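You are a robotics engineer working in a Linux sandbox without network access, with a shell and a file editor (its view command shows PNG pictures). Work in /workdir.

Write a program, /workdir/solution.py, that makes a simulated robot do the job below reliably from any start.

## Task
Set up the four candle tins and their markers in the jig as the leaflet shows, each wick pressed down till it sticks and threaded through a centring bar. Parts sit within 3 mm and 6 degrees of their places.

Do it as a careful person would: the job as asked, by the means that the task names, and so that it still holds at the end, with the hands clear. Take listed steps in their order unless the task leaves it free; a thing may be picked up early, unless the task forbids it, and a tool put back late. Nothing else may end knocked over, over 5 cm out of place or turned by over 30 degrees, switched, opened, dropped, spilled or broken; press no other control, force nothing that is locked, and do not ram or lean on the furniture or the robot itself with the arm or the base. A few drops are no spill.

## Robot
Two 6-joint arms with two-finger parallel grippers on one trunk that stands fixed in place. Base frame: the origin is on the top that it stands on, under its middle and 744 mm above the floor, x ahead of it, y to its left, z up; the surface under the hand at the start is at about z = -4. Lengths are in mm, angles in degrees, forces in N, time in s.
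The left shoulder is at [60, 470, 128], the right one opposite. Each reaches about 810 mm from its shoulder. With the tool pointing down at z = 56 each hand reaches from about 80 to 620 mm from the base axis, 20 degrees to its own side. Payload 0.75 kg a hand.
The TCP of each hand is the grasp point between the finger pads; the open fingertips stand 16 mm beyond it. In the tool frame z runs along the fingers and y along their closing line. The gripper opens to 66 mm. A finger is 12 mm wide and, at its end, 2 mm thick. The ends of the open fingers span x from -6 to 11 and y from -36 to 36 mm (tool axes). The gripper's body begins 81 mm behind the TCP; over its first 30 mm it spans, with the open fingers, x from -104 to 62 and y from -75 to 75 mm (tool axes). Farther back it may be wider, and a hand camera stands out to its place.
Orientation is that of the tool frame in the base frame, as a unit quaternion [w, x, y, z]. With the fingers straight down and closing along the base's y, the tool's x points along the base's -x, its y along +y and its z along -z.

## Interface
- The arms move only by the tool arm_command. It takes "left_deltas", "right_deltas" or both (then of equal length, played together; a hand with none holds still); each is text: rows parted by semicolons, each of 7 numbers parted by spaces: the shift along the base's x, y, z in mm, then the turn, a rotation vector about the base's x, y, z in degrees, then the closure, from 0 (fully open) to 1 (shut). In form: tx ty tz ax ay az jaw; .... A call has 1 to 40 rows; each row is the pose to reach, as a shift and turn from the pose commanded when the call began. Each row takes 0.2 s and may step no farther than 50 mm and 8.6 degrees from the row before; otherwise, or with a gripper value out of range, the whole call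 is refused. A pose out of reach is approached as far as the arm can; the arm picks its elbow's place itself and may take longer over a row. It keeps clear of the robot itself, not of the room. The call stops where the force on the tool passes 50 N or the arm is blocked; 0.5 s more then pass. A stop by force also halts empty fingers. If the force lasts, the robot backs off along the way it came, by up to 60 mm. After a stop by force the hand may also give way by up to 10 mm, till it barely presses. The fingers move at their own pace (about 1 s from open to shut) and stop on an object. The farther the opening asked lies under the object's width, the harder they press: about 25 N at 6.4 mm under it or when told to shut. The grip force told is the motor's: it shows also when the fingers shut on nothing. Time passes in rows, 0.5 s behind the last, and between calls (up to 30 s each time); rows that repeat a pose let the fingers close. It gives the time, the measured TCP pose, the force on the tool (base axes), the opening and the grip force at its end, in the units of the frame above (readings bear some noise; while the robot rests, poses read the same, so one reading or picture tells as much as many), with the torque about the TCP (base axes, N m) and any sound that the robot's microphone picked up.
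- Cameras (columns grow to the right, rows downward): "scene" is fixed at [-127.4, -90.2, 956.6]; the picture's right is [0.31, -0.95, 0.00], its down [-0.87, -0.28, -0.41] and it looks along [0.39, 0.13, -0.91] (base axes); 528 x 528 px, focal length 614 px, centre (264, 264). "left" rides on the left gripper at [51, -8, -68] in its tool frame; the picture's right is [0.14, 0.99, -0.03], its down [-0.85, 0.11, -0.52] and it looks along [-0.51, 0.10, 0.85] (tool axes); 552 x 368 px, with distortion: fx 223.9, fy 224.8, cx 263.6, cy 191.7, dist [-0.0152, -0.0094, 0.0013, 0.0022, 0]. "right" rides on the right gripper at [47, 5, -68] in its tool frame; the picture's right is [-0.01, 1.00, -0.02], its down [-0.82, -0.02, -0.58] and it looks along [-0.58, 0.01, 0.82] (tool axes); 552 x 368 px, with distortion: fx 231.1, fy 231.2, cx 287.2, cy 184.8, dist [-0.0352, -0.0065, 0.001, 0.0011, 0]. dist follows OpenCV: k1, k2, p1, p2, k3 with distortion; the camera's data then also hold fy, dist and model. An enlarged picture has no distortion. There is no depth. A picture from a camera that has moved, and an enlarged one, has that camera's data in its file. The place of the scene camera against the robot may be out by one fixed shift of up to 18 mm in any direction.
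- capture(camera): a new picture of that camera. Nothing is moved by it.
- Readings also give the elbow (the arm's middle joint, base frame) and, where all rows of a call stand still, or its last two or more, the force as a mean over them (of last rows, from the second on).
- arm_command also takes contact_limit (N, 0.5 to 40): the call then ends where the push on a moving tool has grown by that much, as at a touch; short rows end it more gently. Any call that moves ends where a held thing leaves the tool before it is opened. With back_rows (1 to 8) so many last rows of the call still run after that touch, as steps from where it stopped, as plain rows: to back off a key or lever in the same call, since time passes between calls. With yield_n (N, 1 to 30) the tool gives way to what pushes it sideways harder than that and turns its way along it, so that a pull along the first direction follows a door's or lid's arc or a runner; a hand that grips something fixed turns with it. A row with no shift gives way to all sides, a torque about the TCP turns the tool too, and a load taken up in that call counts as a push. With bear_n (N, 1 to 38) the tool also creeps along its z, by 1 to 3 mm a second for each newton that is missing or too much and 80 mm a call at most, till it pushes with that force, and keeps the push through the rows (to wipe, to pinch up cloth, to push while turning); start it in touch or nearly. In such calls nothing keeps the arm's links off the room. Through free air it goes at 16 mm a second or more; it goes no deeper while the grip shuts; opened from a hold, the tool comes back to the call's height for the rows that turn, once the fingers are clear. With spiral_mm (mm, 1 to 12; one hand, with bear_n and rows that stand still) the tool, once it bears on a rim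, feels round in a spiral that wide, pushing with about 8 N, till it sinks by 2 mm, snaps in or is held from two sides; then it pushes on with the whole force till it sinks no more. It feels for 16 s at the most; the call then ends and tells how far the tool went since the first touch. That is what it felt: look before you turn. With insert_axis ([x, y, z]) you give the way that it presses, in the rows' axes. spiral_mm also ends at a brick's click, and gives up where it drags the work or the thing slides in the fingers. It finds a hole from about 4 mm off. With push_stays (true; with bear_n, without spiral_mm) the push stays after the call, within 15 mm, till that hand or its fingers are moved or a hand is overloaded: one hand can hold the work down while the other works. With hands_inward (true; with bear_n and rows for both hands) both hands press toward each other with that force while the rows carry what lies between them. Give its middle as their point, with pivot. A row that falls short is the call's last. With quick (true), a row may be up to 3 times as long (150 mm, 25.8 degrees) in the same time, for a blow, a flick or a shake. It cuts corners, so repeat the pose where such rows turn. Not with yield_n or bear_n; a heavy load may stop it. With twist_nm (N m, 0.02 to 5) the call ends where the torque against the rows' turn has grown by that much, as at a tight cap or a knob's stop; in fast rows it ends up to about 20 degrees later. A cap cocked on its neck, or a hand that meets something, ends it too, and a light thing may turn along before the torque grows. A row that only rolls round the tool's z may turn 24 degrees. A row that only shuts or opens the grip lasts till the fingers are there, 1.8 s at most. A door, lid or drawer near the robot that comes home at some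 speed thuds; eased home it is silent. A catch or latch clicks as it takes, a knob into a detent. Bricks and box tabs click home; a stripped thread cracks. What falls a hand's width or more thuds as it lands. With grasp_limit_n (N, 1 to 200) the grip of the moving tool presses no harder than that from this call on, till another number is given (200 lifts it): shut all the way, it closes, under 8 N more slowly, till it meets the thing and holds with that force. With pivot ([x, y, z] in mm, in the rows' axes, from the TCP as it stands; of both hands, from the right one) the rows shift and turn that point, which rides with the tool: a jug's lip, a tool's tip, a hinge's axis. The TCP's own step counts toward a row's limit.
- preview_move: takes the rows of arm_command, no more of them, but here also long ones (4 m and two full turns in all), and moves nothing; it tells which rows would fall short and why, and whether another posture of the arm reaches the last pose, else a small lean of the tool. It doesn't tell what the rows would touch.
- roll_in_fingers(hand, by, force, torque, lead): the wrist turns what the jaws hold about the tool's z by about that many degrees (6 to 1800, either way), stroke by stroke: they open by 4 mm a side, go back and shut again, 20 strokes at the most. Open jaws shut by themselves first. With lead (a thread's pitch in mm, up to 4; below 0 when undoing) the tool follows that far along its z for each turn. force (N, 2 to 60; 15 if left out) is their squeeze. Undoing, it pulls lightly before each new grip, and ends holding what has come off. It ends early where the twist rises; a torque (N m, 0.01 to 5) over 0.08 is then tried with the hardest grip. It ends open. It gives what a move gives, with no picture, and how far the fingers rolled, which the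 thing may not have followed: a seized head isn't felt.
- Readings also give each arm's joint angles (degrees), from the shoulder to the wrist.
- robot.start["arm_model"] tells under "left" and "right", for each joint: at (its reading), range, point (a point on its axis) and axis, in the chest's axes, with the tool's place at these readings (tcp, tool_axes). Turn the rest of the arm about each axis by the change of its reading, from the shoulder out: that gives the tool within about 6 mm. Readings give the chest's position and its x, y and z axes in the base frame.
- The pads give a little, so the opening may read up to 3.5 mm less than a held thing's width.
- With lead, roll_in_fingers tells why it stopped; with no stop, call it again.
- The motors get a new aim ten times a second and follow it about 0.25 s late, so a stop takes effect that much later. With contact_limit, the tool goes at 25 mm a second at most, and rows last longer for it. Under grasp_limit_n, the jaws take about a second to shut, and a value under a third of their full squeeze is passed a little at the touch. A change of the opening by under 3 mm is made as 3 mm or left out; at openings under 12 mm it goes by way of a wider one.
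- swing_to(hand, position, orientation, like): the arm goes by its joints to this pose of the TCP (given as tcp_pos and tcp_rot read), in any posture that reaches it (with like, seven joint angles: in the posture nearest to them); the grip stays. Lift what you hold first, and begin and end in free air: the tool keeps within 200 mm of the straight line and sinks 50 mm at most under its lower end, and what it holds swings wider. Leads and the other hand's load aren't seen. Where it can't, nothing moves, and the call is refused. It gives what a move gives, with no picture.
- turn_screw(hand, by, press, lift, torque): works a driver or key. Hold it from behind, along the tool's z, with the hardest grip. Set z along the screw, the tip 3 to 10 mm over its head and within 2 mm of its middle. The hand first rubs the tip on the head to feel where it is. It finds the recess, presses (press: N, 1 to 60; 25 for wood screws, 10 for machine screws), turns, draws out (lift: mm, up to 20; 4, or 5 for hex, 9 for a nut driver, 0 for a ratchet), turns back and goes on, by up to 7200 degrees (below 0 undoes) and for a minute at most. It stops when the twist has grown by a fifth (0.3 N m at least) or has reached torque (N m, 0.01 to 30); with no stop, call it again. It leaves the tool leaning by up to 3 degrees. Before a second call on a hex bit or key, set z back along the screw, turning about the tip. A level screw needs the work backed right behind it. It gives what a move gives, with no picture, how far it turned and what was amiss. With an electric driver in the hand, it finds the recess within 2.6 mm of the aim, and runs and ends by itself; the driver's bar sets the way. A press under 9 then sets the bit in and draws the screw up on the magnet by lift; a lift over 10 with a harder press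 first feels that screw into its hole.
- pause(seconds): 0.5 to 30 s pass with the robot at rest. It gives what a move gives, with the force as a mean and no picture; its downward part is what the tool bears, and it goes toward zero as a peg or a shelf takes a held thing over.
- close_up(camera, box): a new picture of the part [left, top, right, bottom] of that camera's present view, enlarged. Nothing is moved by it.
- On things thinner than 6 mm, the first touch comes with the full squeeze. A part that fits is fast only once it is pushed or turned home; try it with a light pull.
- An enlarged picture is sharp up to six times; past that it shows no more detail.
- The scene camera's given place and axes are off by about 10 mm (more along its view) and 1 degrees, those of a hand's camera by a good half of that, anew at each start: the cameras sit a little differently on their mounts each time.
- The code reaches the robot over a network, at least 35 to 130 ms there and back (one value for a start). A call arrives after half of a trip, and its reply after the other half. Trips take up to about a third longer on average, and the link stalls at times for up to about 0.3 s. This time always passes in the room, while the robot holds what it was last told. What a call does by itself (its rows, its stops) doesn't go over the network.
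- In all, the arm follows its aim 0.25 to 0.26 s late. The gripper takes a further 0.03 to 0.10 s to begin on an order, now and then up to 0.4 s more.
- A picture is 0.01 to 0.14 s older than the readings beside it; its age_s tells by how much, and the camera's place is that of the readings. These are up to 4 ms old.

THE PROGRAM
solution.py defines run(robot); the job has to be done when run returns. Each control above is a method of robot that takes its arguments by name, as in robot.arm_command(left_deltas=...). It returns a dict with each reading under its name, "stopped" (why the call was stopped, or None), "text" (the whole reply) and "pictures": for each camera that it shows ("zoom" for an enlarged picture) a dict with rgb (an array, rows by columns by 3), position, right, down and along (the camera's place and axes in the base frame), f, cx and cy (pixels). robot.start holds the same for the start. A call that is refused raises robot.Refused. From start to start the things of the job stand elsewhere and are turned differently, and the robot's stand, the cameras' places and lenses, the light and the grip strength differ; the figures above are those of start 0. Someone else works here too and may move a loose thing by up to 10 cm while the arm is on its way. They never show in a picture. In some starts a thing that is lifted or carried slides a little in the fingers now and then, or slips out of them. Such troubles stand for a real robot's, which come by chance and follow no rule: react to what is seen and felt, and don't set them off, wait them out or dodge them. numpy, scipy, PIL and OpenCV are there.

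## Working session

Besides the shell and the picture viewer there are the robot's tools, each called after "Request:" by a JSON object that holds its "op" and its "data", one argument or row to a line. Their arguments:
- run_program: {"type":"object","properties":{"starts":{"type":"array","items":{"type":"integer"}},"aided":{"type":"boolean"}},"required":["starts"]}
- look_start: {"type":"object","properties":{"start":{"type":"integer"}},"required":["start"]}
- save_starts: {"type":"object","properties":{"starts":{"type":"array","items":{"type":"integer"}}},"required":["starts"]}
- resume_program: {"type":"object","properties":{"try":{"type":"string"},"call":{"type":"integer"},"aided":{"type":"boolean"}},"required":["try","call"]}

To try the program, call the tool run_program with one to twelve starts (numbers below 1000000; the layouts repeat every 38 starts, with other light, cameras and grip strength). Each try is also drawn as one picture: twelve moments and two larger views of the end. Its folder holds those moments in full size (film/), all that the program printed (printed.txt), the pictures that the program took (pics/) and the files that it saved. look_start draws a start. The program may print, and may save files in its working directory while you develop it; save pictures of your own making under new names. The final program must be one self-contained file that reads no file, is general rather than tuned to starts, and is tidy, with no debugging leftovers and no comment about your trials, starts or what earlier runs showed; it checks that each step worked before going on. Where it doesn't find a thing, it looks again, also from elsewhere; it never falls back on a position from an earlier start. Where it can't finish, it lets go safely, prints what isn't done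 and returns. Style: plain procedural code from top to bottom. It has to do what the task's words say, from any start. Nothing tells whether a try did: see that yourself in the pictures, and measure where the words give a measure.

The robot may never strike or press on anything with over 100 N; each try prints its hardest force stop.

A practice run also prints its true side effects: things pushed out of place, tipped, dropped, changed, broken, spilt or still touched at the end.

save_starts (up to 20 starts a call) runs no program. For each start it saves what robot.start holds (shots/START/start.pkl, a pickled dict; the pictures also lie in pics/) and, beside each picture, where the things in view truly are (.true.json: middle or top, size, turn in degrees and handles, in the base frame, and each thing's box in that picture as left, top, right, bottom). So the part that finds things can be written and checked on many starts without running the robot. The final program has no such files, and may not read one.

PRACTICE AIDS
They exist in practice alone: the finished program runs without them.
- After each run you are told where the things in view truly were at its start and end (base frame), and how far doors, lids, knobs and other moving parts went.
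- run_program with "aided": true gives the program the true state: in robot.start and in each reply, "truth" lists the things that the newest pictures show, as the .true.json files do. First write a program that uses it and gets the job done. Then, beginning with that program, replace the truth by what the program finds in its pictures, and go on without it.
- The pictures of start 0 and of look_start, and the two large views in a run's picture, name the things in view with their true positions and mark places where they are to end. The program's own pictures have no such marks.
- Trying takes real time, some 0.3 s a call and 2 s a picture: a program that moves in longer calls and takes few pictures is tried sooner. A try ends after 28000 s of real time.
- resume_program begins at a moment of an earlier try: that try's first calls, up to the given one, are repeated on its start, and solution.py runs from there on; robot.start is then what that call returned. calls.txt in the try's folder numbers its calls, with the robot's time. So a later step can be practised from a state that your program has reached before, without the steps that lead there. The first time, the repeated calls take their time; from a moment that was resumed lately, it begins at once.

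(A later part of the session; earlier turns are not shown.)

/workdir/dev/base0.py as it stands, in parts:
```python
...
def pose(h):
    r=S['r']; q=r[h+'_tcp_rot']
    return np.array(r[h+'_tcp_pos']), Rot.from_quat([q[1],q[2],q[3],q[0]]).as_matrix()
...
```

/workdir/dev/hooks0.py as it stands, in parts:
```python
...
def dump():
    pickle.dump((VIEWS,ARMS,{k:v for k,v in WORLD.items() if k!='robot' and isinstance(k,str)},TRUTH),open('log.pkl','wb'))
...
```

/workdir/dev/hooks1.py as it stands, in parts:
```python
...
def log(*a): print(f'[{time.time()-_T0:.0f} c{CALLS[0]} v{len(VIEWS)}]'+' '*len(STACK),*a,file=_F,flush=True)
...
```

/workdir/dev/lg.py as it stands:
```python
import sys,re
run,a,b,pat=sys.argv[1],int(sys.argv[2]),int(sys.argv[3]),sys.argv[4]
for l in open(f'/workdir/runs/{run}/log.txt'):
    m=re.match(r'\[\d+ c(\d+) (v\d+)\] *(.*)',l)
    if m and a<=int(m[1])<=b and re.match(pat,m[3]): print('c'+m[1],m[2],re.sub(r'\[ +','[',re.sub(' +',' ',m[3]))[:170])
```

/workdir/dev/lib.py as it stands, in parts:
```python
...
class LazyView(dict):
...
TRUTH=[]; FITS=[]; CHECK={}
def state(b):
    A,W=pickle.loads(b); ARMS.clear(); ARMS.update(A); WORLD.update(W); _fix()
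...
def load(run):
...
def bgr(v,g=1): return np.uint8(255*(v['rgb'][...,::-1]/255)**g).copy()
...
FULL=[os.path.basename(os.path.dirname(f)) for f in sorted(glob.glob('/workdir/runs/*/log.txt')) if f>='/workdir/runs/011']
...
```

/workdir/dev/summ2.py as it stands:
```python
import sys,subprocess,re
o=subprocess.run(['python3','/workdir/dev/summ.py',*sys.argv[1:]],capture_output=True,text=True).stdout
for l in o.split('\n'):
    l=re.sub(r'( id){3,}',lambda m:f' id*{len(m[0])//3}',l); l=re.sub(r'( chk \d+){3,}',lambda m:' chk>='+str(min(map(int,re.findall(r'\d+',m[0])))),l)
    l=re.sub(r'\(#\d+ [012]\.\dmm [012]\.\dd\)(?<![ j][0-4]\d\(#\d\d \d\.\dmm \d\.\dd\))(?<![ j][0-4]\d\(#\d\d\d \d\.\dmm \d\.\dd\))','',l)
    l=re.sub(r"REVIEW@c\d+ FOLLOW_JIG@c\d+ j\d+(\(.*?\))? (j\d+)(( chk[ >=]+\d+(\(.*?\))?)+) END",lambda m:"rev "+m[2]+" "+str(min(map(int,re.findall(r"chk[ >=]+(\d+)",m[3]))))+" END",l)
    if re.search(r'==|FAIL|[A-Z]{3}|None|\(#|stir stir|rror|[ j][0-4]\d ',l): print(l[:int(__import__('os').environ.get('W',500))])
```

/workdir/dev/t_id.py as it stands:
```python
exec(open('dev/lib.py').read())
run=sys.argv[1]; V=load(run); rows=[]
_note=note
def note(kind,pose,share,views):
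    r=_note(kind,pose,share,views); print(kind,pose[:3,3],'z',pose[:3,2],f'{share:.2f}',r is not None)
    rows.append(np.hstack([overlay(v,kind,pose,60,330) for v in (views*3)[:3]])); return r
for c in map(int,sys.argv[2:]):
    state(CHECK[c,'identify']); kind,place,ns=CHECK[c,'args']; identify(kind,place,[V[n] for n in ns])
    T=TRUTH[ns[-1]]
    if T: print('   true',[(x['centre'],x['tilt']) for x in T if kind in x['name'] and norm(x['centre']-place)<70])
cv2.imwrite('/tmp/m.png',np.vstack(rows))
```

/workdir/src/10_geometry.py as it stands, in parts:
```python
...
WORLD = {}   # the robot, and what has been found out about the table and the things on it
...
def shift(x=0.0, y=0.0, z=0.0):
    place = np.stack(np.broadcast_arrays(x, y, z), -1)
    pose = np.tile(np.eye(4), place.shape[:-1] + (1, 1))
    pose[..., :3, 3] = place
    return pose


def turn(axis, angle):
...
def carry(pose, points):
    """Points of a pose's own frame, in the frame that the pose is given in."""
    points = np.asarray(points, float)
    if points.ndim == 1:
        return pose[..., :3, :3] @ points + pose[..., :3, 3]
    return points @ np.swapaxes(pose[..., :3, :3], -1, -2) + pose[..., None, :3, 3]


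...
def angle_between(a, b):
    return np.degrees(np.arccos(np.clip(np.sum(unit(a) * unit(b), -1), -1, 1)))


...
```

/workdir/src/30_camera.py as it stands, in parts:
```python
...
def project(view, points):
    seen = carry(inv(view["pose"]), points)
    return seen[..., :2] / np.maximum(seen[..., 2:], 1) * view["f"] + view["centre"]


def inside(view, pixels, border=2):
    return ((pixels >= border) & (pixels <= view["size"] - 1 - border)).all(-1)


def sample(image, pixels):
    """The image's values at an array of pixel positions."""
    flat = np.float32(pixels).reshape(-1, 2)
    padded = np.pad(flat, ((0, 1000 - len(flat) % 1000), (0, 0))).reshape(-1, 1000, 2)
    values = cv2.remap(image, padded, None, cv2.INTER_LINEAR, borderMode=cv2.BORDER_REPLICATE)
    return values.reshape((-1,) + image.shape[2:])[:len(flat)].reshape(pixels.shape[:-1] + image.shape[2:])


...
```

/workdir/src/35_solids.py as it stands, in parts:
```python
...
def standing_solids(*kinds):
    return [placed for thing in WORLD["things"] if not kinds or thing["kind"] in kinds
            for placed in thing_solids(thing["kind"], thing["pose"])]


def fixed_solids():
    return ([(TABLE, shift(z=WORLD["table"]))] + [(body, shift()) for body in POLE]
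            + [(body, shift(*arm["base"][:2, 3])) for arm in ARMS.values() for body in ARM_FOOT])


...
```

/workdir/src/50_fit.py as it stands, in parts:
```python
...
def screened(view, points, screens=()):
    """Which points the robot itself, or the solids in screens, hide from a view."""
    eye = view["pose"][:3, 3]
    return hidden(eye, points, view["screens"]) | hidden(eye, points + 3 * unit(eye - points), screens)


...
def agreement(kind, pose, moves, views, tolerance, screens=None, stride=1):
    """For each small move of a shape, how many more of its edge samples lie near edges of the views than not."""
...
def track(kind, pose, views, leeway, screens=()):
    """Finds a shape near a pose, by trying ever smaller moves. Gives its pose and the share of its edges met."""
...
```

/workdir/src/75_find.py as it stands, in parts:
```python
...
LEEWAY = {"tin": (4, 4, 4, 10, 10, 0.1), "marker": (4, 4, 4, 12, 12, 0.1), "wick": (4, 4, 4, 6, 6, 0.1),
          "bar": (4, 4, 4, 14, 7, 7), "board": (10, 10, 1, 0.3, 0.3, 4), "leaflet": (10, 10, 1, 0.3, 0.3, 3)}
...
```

View /workdir/runs/018_start62/film.png

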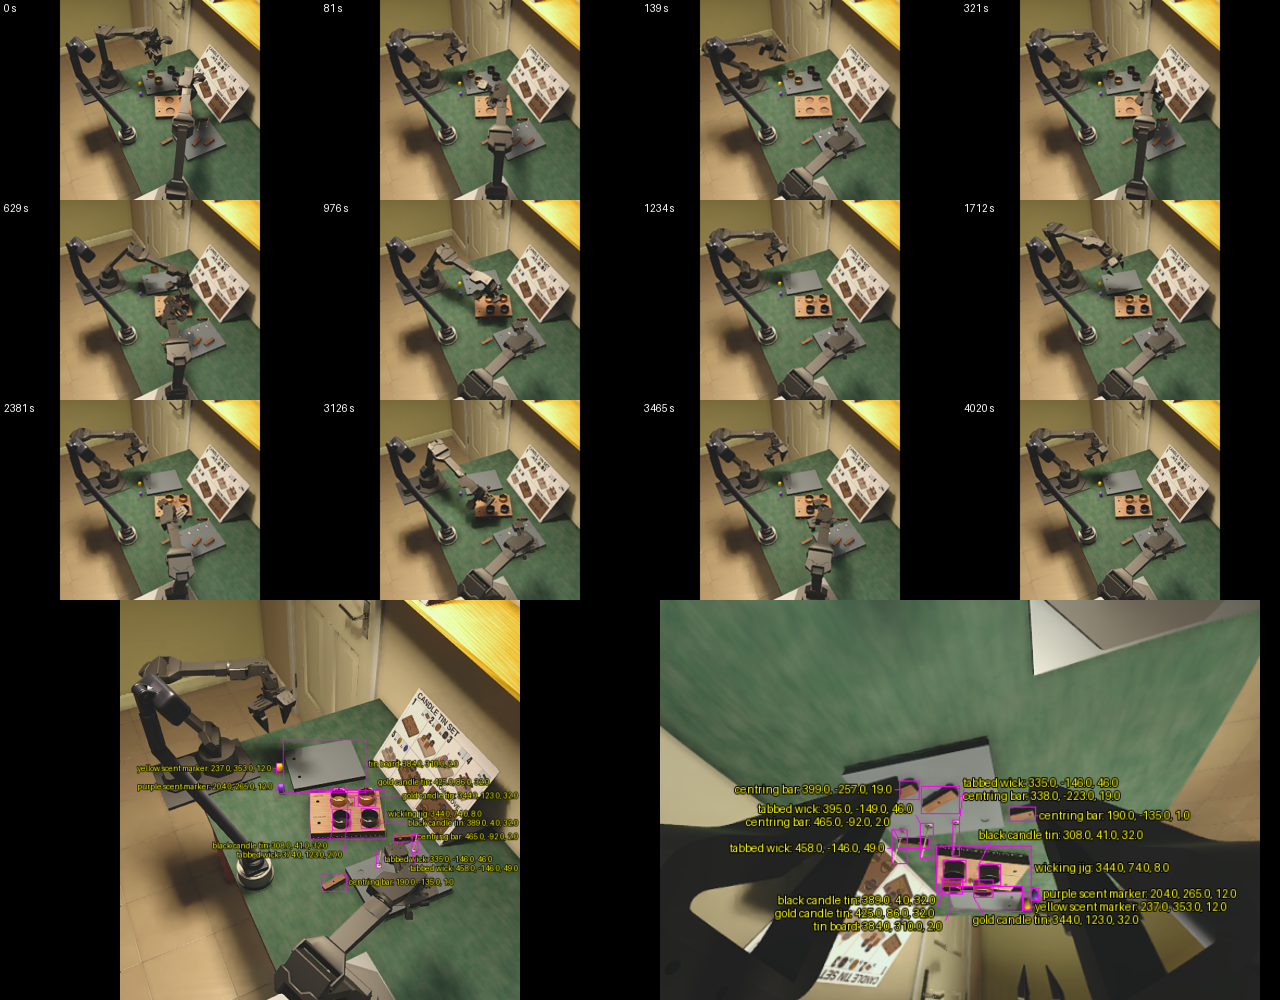

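```bash
cd /workdir && export OMP_NUM_THREADS=1 OPENBLAS_NUM_THREADS=1 && W=3000 python3 dev/summ2.py 018 | sed -E "s/REPLY@c[0-9]+ arm_command \['heard: thud'\] //g; s/travel:FAIL@c[0-9]+ put:FAIL@c[0-9]+ put:FAIL@c[0-9]+ //g; s/id:None\/[a-z]+ /x/g; s/SAY drop [a-z]+ \[[^]]*\]/DROP/g; s/:FAIL/!/g" | cut -c1-900
```

```text
== 018_start48
max 1.5 p80 1.1 max 1.5 p80 1.0 SURVEY@c65 id*14
c209 gold tin: L0,0 90 DROP SEEK@c224 id L0,0 84 j100 j90 | 77 78 78 chk 84
c272 black tin: L0,0 85 DROP SEEK@c284 id L0,0 63 j97 j86 | 66 66 64 chk 64
c330 gold tin: L0,0 85 DROP SEEK@c342 id L10,10 81 j93 j92 | 80 83 stir stir 76 chk 86
c398 black tin: L1,0 56 DROP SEEK@c411 id L61,30 80 j82 j88 | 89 90 96 chk 87
c458 wick: R10,10 94 DROP SEEK@c472 id L0,0 93 j97 j90 | 84 85 snap chk 87
c523 wick: R0,0 95 DROP SEEK@c535 id R0,0 88 j99 j94 | 85 80 snap chk 89
c582 wick: R0,0 69 DROP SEEK@c594 id R51,60 77 j93 j92 | 86 87 snap chk 78
c639 wick: R4,5>rest 95 | 92 87 85 id R32,60>rest 88 | 91 93 92 id R0,0 95 DROP SEEK@c712 id L0,0 98 j82 j86 | 89 80(#66 2.8mm 3.0d) settle!@c745 lower!@c745 | 90 92(#68 1.9mm 4.0d) settle!@c752 lower!@c752 | 88 92(#70 2.7mm 4.2d) settle!@c759 lower!@c759 | 86 94(#72 3.0mm 3.8d) settle!@c766 lower!@c766 put!@c767 j83 j90 | 91 92(#76 2.6mm 3.5d) settle!@c777 lower!@c777 | 73 95(#78 3.6mm 3.5d) settle!@c784 lower!@c784 | 81 92(#80 3.0mm 3.7d) settle!@c791 lower!@c791 | 88(#81 4.1mm 1.4d) 93(#82 3.4mm 2.9d) settle!@c798 lower!@c798 put!@c799 SET_ASIDE@c800 | 84 79 stir stir ease_in!@c815 lower!@c815 | 79 77 stir stir ease_in!@c827 lower!@c827 | 84 80 stir stir ease_in!@c840 lower!@c840 | 82 79 stir stir ease_in!@c850 lower!@c850 put!@c851 | 78 76 stir stir ease_in!@c862 lower!@c862 | 76 78 stir stir ease_in!@c878 lower!@c878 | 76 78 stir stir ease_in!@c888 lower!@c888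 | 81 77 stir stir ease
c1965 wick: L0,0 93 DROP SEEK@c1977 id L34,60>rest 84 | 82 86 90 id R0,0 93 j96 j92 | 82 86(#317 3.7mm 7.7d) settle!@c2038 lower!@c2038 | 85 90(#319 5.2mm 10.1d) settle!@c2045 lower!@c2045 | 84 89(#321 3.2mm 6.8d) settle!@c2052 lower!@c2052 | 87 87(#323 2.2mm 4.6d) settle!@c2059 lower!@c2059 put!@c2060 j82 j88 | 90 92(#327 2.1mm 3.7d) settle!@c2070 lower!@c2070 | 90 88(#329 2.1mm 3.5d) settle!@c2077 lower!@c2077 | 86 92(#331 1.7mm 3.3d) settle!@c2084 lower!@c2084 | 80 86(#333 2.0mm 3.7d) settle!@c2091 lower!@c2091 put!@c2092 SET_ASIDE@c2093 | 82 95 89 id R10,10 96 j92 j93 | 89 86(#341 5.0mm 9.0d) settle!@c2138 lower!@c2138 | 87 83(#343 4.2mm 7.3d) settle!@c2145 lower!@c2145 | 86 91(#345 3.4mm 4.4d) settle!@c2152 lower!@c2152 | 84 89(#347 2.5mm 3.5d) settle!@c2159 lower!@c2159 put!@c2160 j77 j96 | 93 88(#351 1.0mm 3.3d) settle!@c2170 lower!@c2170 | 93 94 settle!@c2177 lower!@c2177 | 93 93
c3338 wick: L0,0 95 DROP SEEK@c3350 id L6,5>rest 74 | 90 89 88 id L34,60>rest 72 | 82 81 91 id R0,0 93 j94 j97 | 85 90(#595 4.0mm 5.3d) settle!@c3455 lower!@c3455 | 83 87(#597 4.9mm 8.3d) settle!@c3462 lower!@c3462 | 80 85(#599 4.4mm 7.9d) settle!@c3469 lower!@c3469 | 83 86(#601 2.6mm 5.8d) settle!@c3476 lower!@c3476 put!@c3477 j86 j95 | 90 95(#605 1.7mm 3.9d) settle!@c3487 lower!@c3487 | 84 92(#607 1.6mm 4.0d) settle!@c3494 lower!@c3494 | 88 93(#609 1.4mm 3.6d) settle!@c3501 lower!@c3501 | 83 92(#611 1.4mm 3.3d) settle!@c3508 lower!@c3508 put!@c3509 SET_ASIDE@c3510 | 87 90 89 id SURVEY@c3534 id*7 R10,10 93 j90 j99 | 85 80(#619 4.3mm 10.7d) settle!@c3647 lower!@c3647 | 66 89(#621 3.7mm 8.2d) settle!@c3654 lower!@c3654 | 76 92(#623 2.2mm 4.4d) settle!@c3661 lower!@c3661 | 86 93(#625 1.3mm 3.8d) settle!@c3668 lower!@c3668 put!@c3669 j86 j99 | 82 93(#629 1.7mm 3.2d)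 settle!@c3679 lower!@c36
== 018_start59
max 1.4 p80 1.2 max 1.4 p80 1.1 SURVEY@c67 id*14
c211 gold tin: L0,0 81 DROP SEEK@c223 id L0,0 82 j92 j89 | 78 82 91 chk 89
c274 gold tin: L1,0 80 DROP SEEK@c287 id L0,0 78 j97 j81 | 81 77 85 chk 86
c336 black tin: L1,0 62 DROP SEEK@c350 id L1,0 59 j88 j89 | 73 75 76 chk 91
c395 black tin: L1,0 68 DROP SEEK@c407 id L0,0 73 j89 j77 | 64 61 52 chk 93
c454 wick: L20,20 86 DROP SEEK@c467 xxid L29,30 88 j97 j90 | 90 82 snap chk 88
c527 wick: R10,10 96 DROP SEEK@c539 id R10,10 87 j99 j97 | 92 82 snap chk 88
c582 wick: R10,10 61 DROP SEEK@c594 id R10,10 96 j96 j96 | 92 90 snap chk 87
c640 wick: R28,50>rest 86 | 81 84 78 id L0,0 98 DROP SEEK@c687 xxxxid L3,10 27(#58 0.1mm 0.0d) take!@c732 id L3,10 88 j94 j83 | 87 79 snap chk 75
c768 bar: R30,30 81 DROP SEEK@c780 id R20,20 90 j95 j94 | 89 91 88 chk 89
c836 bar: R10,10 12(#73 0.0mm 0.0d) take!@c840 xSEEK@c846 xid R0,0>rest 21(#74 0.2mm 0.0d) take!@c870 id R0,0>rest 41(#75 0.1mm 0.0d) | 79 80 75 id R30,60>rest 68 | 64 73 71 id SURVEY@c937 id*5 L50,40 97 DROP SEEK@c1035 id L0,0>rest 90 | 72 71 66 id L40,50>rest 92 | 78 75 77 id L40,50 97 j91 j89 | 81 83 62 chk 84
c1140 bar: R0,0>rest 16(#99 0.2mm 0.0d) take!@c1144 id R0,0>rest 44(#100 0.2mm 0.0d) | 87(#101 6.1mm 1.0d) 89 88 id L40,50>rest 91 | 91 84 84 id R40,50 88 DROP SEEK@c1227 id SURVEY@c1241 id*4 R10,10>rest 92 | 88 74 76 id R40,50>rest 87 | 86 85 82 id R40,50 79 j100 j95 | 96 95 85 chk 93
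c1419 bar: R11,10>rest 83 | 86 87 88 id R30,60>rest 88 | 68 72 70 id L40,50 97 REPLY@c1497 arm_command ['heard: thud, thud'] DROP SEEK@c1500 xxid plan!@c1529 DRAG@c1529 id SURVEY@c1535 id*3 L40,50>rest 91 | 88 89 86 id R50,40 59 j78 j95 | 88 83 83 chk 86
c1669 yellow marker: L10,10 91 DROP SEEK@c1681 xxid plan!@c1708 DRAG@c1708 id plan!@c1721 DRAG@c1721 id plan!@c1728 DRAG@c1728 xSEEK@c1740 xxxxid SURVEY@c1779 id xxxxxxxxsurvey!@c1885 fill!@c1885 REVIEW@c1885 FOLLOW_JIG@c1885 j50 j94 chk>=76 chk 79 chk 87 chk 80 chk 85
c1896 yellow marker: SURVEY@c1896 id xxid plan!@c1971 DRAG@c1971 id SURVEY@c1977 id id plan!@c2040 DRAG@c2040 id plan!@c2047 DRAG@c2047 id plan!@c2060 DRAG@c2060 id SURVEY@c2066 id id plan!@c2129 DRAG@c2129 id plan!@c2136 DRAG@c2136 id plan!@c2143 DRAG@c2143 id plan!@c2156 DRAG@c2156 id SURVEY@c2162 id xxid L10,10 96 DROP SEEK@c2250 xid L10,10 98 j93 j88 | 88 81 85 chk 90
c2305 purple marker: L0,0 93 DROP SEEK@c2317 id L31,60 93 j93 j99 | 90 91 91 chk 93 rev j99 78 END 3586s c2380 SAY t1.4/0 t1.1/0 t1.7/0 t0.7/0 w1.7/0 w0.7/0 w1.4/0 w1.1/0 b2.6/0/-1 b1.6/0/0 b2.0/0/0 b1.6/0/-1 m1.0/0 m2.0/0
== 018_start60
max 1.7 p80 1.0 max 1.7 p80 1.0 SURVEY@c65 id*14
c208 gold tin: L0,0 90 DROP SEEK@c220 id L1,0 91 j97 j90 | 84 82 83 chk 93
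c265 gold tin: L1,0 69 DROP SEEK@c277 id L0,0 85 j96 j83 | 79 78 82 chk 90
c328 black tin: L1,0 68 take!@c336 xSEEK@c342 id L0,0 73 DROP SEEK@c368 id L1,0 85 j92 j86 | 78 67 65 chk 91
c417 black tin: L1,0 79 DROP SEEK@c430 id L0,0 79 j98 j85 | 73 68 66 chk 93
c479 wick: R10,10 93 DROP SEEK@c491 id R10,10 98 j99 j96 | 88 90 snap chk 92
c535 wick: R10,10 86 DROP SEEK@c548 id R10,10 93 j98 j97 | 88 83 snap chk 85
c600 wick: R0,0 95 DROP SEEK@c612 id R5,5>rest 93 | 92 76 77 id R34,60>rest 86 | 92 92 92 id L0,0 90 j97 j89 | 82 86 snap chk 80
c724 wick: R2,5>rest 51 | 89 78 85 id R34,60>rest 86 | 94 93 92 id L0,0 93 DROP SEEK@c799 id L0,0 93 j88 j92 | 84 75 snap chk 86
c847 bar: R20,20 91 DROP SEEK@c859 id R20,20 100 j96 j94 | 72 69 stir 49 chk 83
c913 bar: R10,10 64 DROP SEEK@c925 id R10,10 98 j91 j98 | 55 62 stir 52 chk 85
c975 bar: L19,30 93 DROP SEEK@c991 id R12,30 97 j95 j92 | 89 84 71 chk 85
c1040 bar: R30,60>rest 88 | 82 80 81 id R50,40 85 DROP SEEK@c1090 id R50,40 91 j100 j95 | 97 97 93 chk 90
c1142 yellow marker: L10,10 98 DROP SEEK@c1154 xxxxxxxxSURVEY@c1211 id id L41,50 90 j92 j95 | 91 88 91 chk 94
c1307 purple marker: L1,0 98 DROP SEEK@c1319 id L41,50 79 j95 j92 | 95 94 94 chk 84 rev j98 72 END 1945s c1377 SAY t1.4/0 t1.8/0 t1.3/0 t1.6/0 w0.9/0 w1.3/0 w1.1/0 w1.5/0 b1.7/0/-1 b1.1/0/0 b1.1/0/0 b1.4/0/0 m0.5/0 m0.8/0
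== 018_start62
max 1.2 p80 0.9 max 1.2 p80 0.9 SURVEY@c69 id*14
c212 black tin: L0,0 82 DROP SEEK@c225 xid L1,0 68 j99 j91 | 70 68 63 chk 96
c277 gold tin: L0,0 84 DROP SEEK@c290 id L0,0 90 j93 j84 | 79 79 86 chk 87
c338 black tin: L35,60 70 DROP SEEK@c351 id L1,0 58 j92 j81 | 64 66 67 chk 90
c398 gold tin: L17,10 92 DROP SEEK@c411 id L50,40>rest 89 | 82 80 86 id L40,50 83 j78 j84 | 91 91 93 chk 89
c494 wick: L30,30 94 DROP SEEK@c506 id plan!@c521 DRAG@c521 id plan!@c528 DRAG@c528 id plan!@c535 DRAG@c535 id SURVEY@c541 id*10 plan!@c653 DRAG@c653 id plan!@c660 DRAG@c660 id plan!@c667 DRAG@c667 id plan!@c674 DRAG@c674 id SURVEY@c680 id*10 plan!@c792 DRAG@c792 id plan!@c799 DRAG@c799 id plan!@c806 DRAG@c806 id plan!@c813 DRAG@c813 id fill!@c819 REVIEW@c819 FOLLOW_JIG@c819 j59 j95 chk>=84
c830 wick: plan!@c831 DRAG@c831 id plan!@c838 DRAG@c838 id plan!@c845 DRAG@c845 id plan!@c852 DRAG@c852 id SURVEY@c858 id*10 plan!@c970 DRAG@c970 id plan!@c977 DRAG@c977 id plan!@c984 DRAG@c984 id plan!@c991 DRAG@c991 id SURVEY@c997 id*4:None/wick id*7:None/wick xxxxxxxsurvey!@c1161 R30,30 79 DROP SEEK@c1174 id xxxxxxxxSURVEY@c1240 id*10 plan!@c1353 DRAG@c1353 id plan!@c1360 DRAG@c1360 id plan!@c1367 DRAG@c1367 id fill!@c1373 REVIEW@c1373 FOLLOW_JIG@c1373 j57 j98 chk>=84
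c1384 wick: plan!@c1385 DRAG@c1385 id plan!@c1392 DRAG@c1392 id plan!@c1399 DRAG@c1399 id plan!@c1406 DRAG@c1406 id SURVEY@c1412 id*10 plan!@c1524 DRAG@c1524 id plan!@c1531 DRAG@c1531 id plan!@c1538 DRAG@c1538 id plan!@c1545 DRAG@c1545 id SURVEY@c1551 id*10 plan!@c1664 DRAG@c1664 id plan!@c1672 DRAG@c1672 id plan!@c1679 DRAG@c1679 id plan!@c1686 DRAG@c1686 id fill!@c1692 rev j99 80 END 3623s c1704 SAY t1.0/0 t1.1/0 t0.6/0 t0.4/0 w67.9/95 w38.7/95 w93.5/0 w65.5/0 b190.6/90/2 b252.5/90/2 b134.1/90/2 b213.1/90/2 m201.5/0 m208.3/0
```

```bash
cd /workdir && export OMP_NUM_THREADS=1 OPENBLAS_NUM_THREADS=1 && rm -f /tmp/m.png && python3 dev/lg.py 018_start48 411 460 'identify|plan|fit|sits' | cut -c1-190; sed -i 's/^def note(kind,pose,share,views):/def note(kind,pose,views):/; s/r=_note(kind,pose,share,views)/r=_note(kind,pose,views)/; s/f.{share:.2f}.,//' dev/t_id.py && python3 dev/t_id.py 018_start48 $(grep identify runs/018_start48/log.txt | grep -oE " c4[12][0-9] " | tr -d ' c') && cp /tmp/m.png /tmp/m1.png && python3 dev/t_id.py 018_start62 520 1353 2>&1 | tail -5; grep identify runs/018_start62/log.txt | grep wick | grep -v None | grep -v "t0\.\|t1\." | cut -c1-110 | awk 'NR%4==1'
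```

```text
c425 v166 identify tin [190.4 73.5 46. ] #3 = black tin[187.6 76. 47.4]t90.0
c426 v166 plan (black tin[187.6 76. 47.4]t90.0) [171.7 46.2 29.6]t0.0 = <left black tin[187.6 76. 47.4]t90.0 cost 0.0 lean 61,30 spot [-2.5 0. 5.1] -> [171.7 46.2 29.6]t0.0 True>
c429 v167 fit 25 tin 0.80 shift [-0. -0.1 -0.3] turn [0. -0. 0.] | true-est [0.2 0.3 0.1] tilt 90/90.1
c435 v168 fit 26 jig 0.82 shift [-0.1 0.1 0. ] turn [-0. 0. -0.] 
c436 v169 fit 27 jig 0.88 shift [0.1 0.2 -0.1] turn [0. 0. -0.] 
c438 v171 fit 28 tin 0.89 shift [0.4 0.8 -1.1] turn [1.1 -0.7 -0. ] H0 | true-est [0.3 -0.1 0.5] tilt 0/1.3
c442 v173 fit 29 tin 0.90 shift [0. 0.1 -0.2] turn [-0.1 0. 0. ] H0 | true-est [0.5 -0.8 0.7] tilt 1/0.3
c449 v175 fit 30 tin 0.96 shift [0.1 0.2 -0.3] turn [1.1 -0.6 -0. ] H0 | true-est [-0.3 -1.2 1.1] tilt 1/1.3
c451 v175 sits_in black tin[172. 47.4 29. ]t1.3 black tin[18.9 42.6] ...
c458 v178 fit 31 tin 0.87 shift [0.1 0.2 -0.2] turn [0.3 -0.5 -0. ] | true-est [-0.1 -0.2 0.8] tilt 0/0.5
c458 v178 sits_in = True
c459 v178 plan #4 [255.7 59.6 48.5]t0.0 = <right wick[377.7 -161.8 42.7]t0.3 cost 0.0 lean 10,10 spot [1. 0. 19.6] -> [255.7 59.6 48.5]t0.0 True>
tin [187.57  76.    47.4 ] z [-1.   -0.03 -0.  ] True
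   true [([187.0, 76.0, 48.0], 90), ([256.0, 59.0, 31.0], 0)]
Traceback (most recent call last):
  File "/workdir/dev/t_id.py", line 8, in <module>
    state(CHECK[c,'identify']); kind,place,ns=CHECK[c,'args']; identify(kind,place,[V[n] for n in ns])
          ~~~~~^^^^^^^^^^^^^^
KeyError: (1353, 'identify')
[721 c520 v201]   identify wick [374.4 126.4  27.1] #3 = wick[374.3 126.4  26.9]t94.7
[1010 c615 v246]   identify wick [374.6 126.3  27.3] #3 = wick[374.4 126.1  26.6]t94.8
[1172 c680 v276]  identify wick [374.4 126.3  27.1] #3 = wick[374.4 126.2  26.8]t94.9
[1534 c812 v339]  identify wick [374.5 126.5  26.9] #3 = wick[374.4 126.3  26.9]t95.0
[1646 c851 v357]  identify wick [374.4 126.2  26.8] #3 = wick[374.4 126.4  27.1]t94.8
[1983 c983 v420]  identify wick [374.5 126.2  26.9] #3 = wick[374.4 126.2  26.8]t95.3
[2739 c1359 v593]  identify wick [374.4 126.3  26.9] #3 = wick[374.4 126.2  26.9]t95.0
[2845 c1398 v611]  identify wick [374.4 126.1  26.8] #3 = wick[374.3 126.3  26.8]t95.2
[3181 c1530 v674]  identify wick [374.4 126.4  26.9] #3 = wick[374.3 126.2  26.7]t95.1
[3459 c1626 v719]   identify wick [374.4 126.6  27.7] #3 = wick[374.5 126.3  27.1]t94.8
[3612 c1692 v749]  identify wick [374.3 126.3  26.9] #3 = wick[374.3 126.2  26.9]t94.8
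```

View /tmp/m1.png

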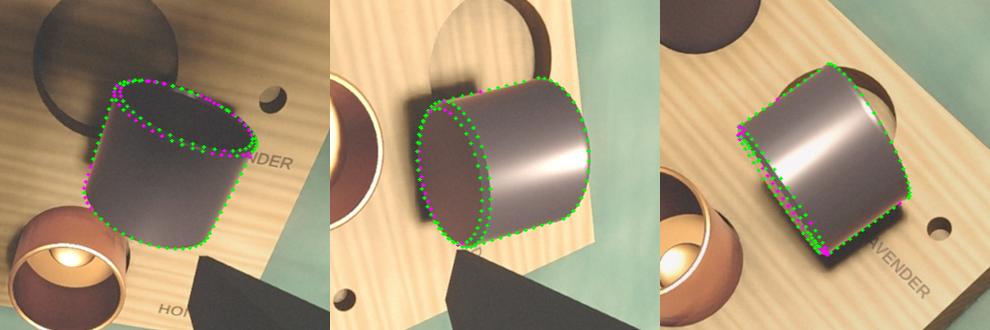

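```bash
cd /workdir && export OMP_NUM_THREADS=1 OPENBLAS_NUM_THREADS=1 && rm -f /tmp/m.png && python3 dev/lg.py 018_start48 284 330 'identify|plan|fit|sits' | cut -c1-170; python3 dev/lg.py 018_start48 726 746 . | cut -c1-170; python3 dev/t_id.py 018_start48 $(grep identify runs/018_start48/log.txt | grep -oE " c(29|30)[0-9] " | tr -d ' c') && cat > /tmp/a.py <<'E'
exec(open('dev/lib.py').read())
top=cv2.imread('/tmp/m.png'); V=load('018_start48')
a=[v for v in V if v['call']<=330][-3:]; b=[v for v in V if v['call']<=745][-3:]
cv2.imwrite('/tmp/m.png',np.vstack([top]+[np.hstack([cv2.resize(bgr(v,.7),(330,220)) for v in x]) for x in(a,b)]))
E
python3 /tmp/a.py
```

```text
c300 v126 identify tin [256.1 59.2 29.7] #3 = black tin[255.6 60.2 29.9]t0.1
c301 v126 plan (black tin[255.6 60.2 29.9]t0.1) [185.1 -37.8 29.6]t0.0 = <left black tin[255.6 60.2 29.9]t0.1 cost 0.0 lean 0,0 spot [0. 0. 4.5] -> [185.1 -37.8 29.6]t0.0
c304 v127 fit 9 tin 0.63 shift [-0.1 0.2 -0. ] turn [-0. -0. -0.] | true-est [0.2 -0.2 0.3] tilt 180/0.1
c310 v128 fit 10 jig 0.97 shift [0.3 0.1 0.1] turn [0. 0. -0.] 
c311 v129 fit 11 jig 0.86 shift [-0.2 0.4 0.9] turn [0. 0. 0.] 
c313 v131 fit 12 tin 0.66 shift [0.3 -0.1 -0.2] turn [-0.8 -0.9 0. ] H0 | true-est [-0. 0.3 0.9] tilt 180/1.3
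c317 v133 fit 13 tin 0.66 shift [-0.1 0.2 -0.1] turn [0. 0.1 0. ] H0 | true-est [0.1 0.3 1.1] tilt 178/0.3
c321 v135 fit 14 tin 0.64 shift [-0.1 0.2 0.2] turn [-0.2 -0.2 -0. ] H0 | true-est [1. 0.3 0.8] tilt 179/0.5
c323 v135 sits_in black tin[185.7 -39. 31.4]t0.5 black tin[-66.2 42.6] ...
c330 v138 fit 15 tin 0.64 shift [-0.8 -0.3 1.2] turn [0.2 0.4 0. ] | true-est [1.3 -0.6 -0.6] tilt 180/0.5
c330 v138 sits_in = True
c726 v260 identify wick [128.6 -77.3 29.4] #3 = wick[128.4 -77.4 29.3]t0.1
c726 v260 seek = None
c727 v260 plan (wick[128.4 -77.4 29.3]t0.1) [185.1 -37.8 48.5]t0.0 = <left wick[128.4 -77.4 29.3]t0.1 cost 0.0 lean 0,0 spot [0. 0. 19.5] -> [185.1 -37.8 48.5]t0.0 True>
c727 v260 take <left wick[128.4 -77.4 29.3]t0.1 cost 0.0 lean 0,0 spot [0. 0. 19.5] -> [185.1 -37.8 48.5]t0.0 True> ...
c728 v260 grip left 18 17.2
c730 v261 fit 62 wick 0.98 shift [-0.1 -0.1 -0. ] turn [0. 0. -0.] | true-est [0.4 -0.3 -0.1] tilt 0/0.1
c733 v261 settle True 2 [-0.2 -0.3 1.5]
c734 v261 grip left 0 1.2
c735 v261 take = True
c735 v261 put left [185.1 -37.8 48.5]t0.0 True ...
c738 v262 fit 63 jig 0.82 shift [-0.1 0.1 0.3] turn [0. 0. -0.] 
c739 v263 fit 64 jig 0.86 shift [-0.3 0.4 -0.1] turn [0. 0.1 -0.1] 
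c739 v263 lower left [185. -37.7 48.8]t0.0 True [0.3 -0.3 0.2]t0.1 ...
c741 v265 fit 65 wick 0.89 shift [0.8 -0.7 -0.5] turn [-0.2 -0.3 -0. ] H0 | true-est [1. -0.1 -0. ] tilt 0/0.4
c745 v267 fit 66 wick 0.80 shift [-0.9 1.8 1.9] turn [2.5 1.6 -0.1] H1 | true-est [1. 0. -1.8] tilt 1/1.2
c745 v267 settle False 0 [1.2 -4.6 32.1]
c745 v267 lower = False
c746 v267 lower left [185. -37.7 48.8]t0.0 True [0.3 -0.3 0.2]t0.1 ...
tin [255.62  60.25  29.89] z [-0. -0.  1.] True
   true [([255.0, 60.0, 31.0], 180)]
```

View /tmp/m.png

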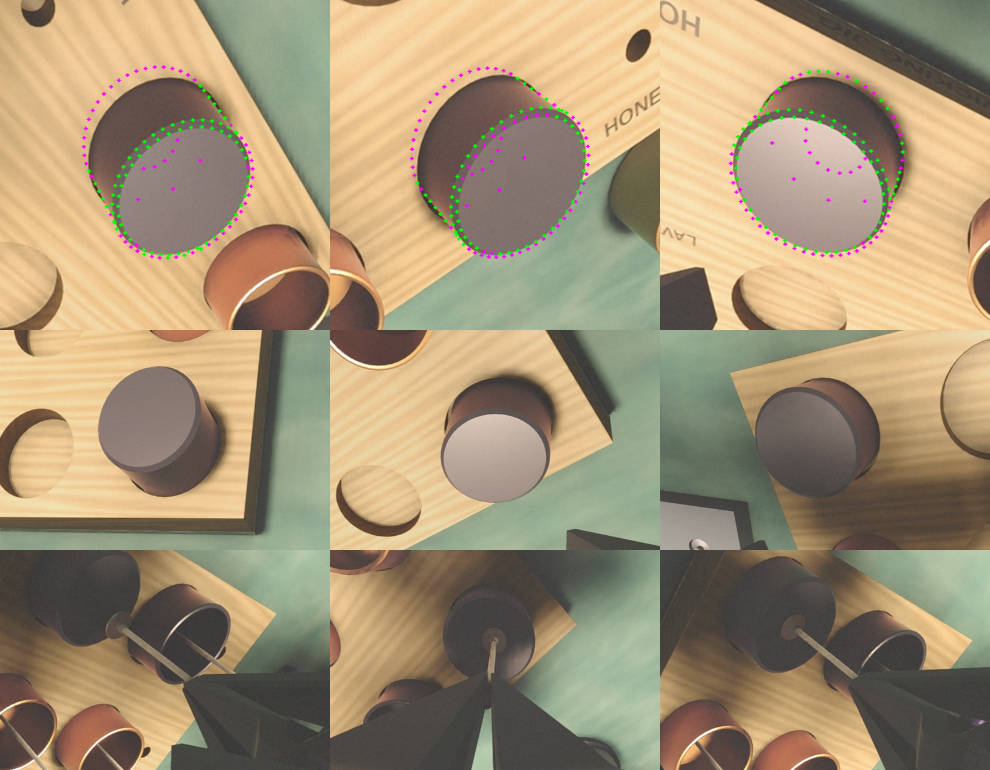

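```bash
cd /workdir && export OMP_NUM_THREADS=1 OPENBLAS_NUM_THREADS=1 && cat > dev/t_tinface.py <<'E'
exec(open('dev/lib.py').read())
import re
D=[]
def add(run,label,pose,views):
    S=[]
    for v in views:
        g=cv2.GaussianBlur(np.log(v['rgb'].mean(2)+5),(0,0),1)
        r=np.arange(0,29,.5); P=carry(pose,(np.array([carry(turn('z',np.arange(0,360,7.5)),[x,0,21]) for x in r])*WORLD['scale']).reshape(-1,3))
        val=sample(g,project(v,P)); val[~inside(v,project(v,P))|screened(v,P)]=np.nan
        S.append((val.reshape(len(r),-1),angle_between(v['pose'][:3,3]-pose[:3,3],pose[:3,2])))
    scr=fixed_solids()+standing_solids('jig','board')
    a=[agreement('tin',track('tin',q,views,LEEWAY['tin'],scr)[0],shift([0]),views,.8,scr)[0]/len(views) for q in(pose,pose@turn('x',180))]
    D.append((run,label,S,a,[v['n'] for v in views],pose))
for run in FULL[int(sys.argv[1])::2]:
    V=load(run); state(CHECK[min(k for k in CHECK if k[1]=='fill')])
    for l in open(f'runs/{run}/log.txt'):
        m=re.match(r'\[\d+ c(\d+) v(\d+)\] +identify tin .* #3 = (\w+) tin\[(.*)\]t(.*)',l)
        if not m or float(m[5])>5: continue
        views=[LazyView(v) for v in V[int(m[2])-3:int(m[2])]]; p=np.array(m[4].split(),float); T=[x for x in TRUTH[views[-1]['n']] or [] if x['name'].endswith('tin')]
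        tilt=min(T,key=lambda x:norm(x['centre']-p))['tilt'] if T else 0
        add(run,m[3]+(' closed' if tilt>90 else ' open'),shift(*p),views)
    if run=='018_start48':
        P=shift(185.3,-38.6,30.5); W=[LazyView(v) for v in V if v['call']>323 and inside(v,project(v,P[:3,3]),60) and norm(v['pose'][:3,3]-P[:3,3])/v['f']<.45 and 'lower' not in v['tag']]
        for k in range(0,min(len(W),45)-2,3): add(run,'black closed',P,W[k:k+3])
pickle.dump(D,open(f'/tmp/tf{sys.argv[1]}.pkl','wb'))
E
(python3 dev/t_tinface.py 0 & python3 dev/t_tinface.py 1; wait); cat > /tmp/b.py <<'E'
import pickle,numpy as np,warnings; warnings.simplefilter('ignore')
np.set_printoptions(precision=3,suppress=True,linewidth=200)
D=pickle.load(open('/tmp/tf0.pkl','rb'))+pickle.load(open('/tmp/tf1.pkl','rb'))
r=np.arange(0,29,.5)[:,None]; a=np.radians(np.arange(0,360,7.5)); x=r*np.cos(a); y=r*np.sin(a)
def rough(v):
    m=np.isfinite(v)&(r<21.5)&(r>2)
    if m.sum()<900: return np.nan
    A=np.c_[np.ones(m.sum()),x[m],y[m],x[m]**2,y[m]**2,x[m]*y[m]]; return np.std(v[m]-A@np.linalg.lstsq(A,v[m])[0])
def rim(v): return np.nanmean(v[50:55].max(0)-v[43:47].mean(0))
for lab in sorted({d[1] for d in D}):
    X=np.array([(np.nanmedian([rough(v) for v,_ in d[2]]),np.nanmedian([rim(v) for v,_ in d[2]]),d[3][0]-d[3][1]) for d in D if d[1]==lab])
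    print(lab,len(X)); print(np.nanpercentile(X,[0,3,10,50,90,100],axis=0).T)
E
python3 /tmp/b.py
```

```text
black closed 3
[[  0.007   0.007   0.007   0.007   0.007   0.007]
 [  0.142   0.144   0.147   0.168   0.228   0.243]
 [-17.277 -17.095 -16.67  -14.244 -10.751  -9.878]]
black open 85
[[ 0.089  0.142  0.153  0.19   0.239  0.317]
 [ 0.584  0.658  0.815  0.913  0.966  1.04 ]
 [-0.705  2.093  4.145  6.211  8.977 10.722]]
gold open 79
[[ 0.168  0.199  0.232  0.292  0.354  0.379]
 [ 0.802  0.813  0.857  0.913  0.988  1.026]
 [ 1.278  2.62   4.446  6.863  8.724 11.187]]
```

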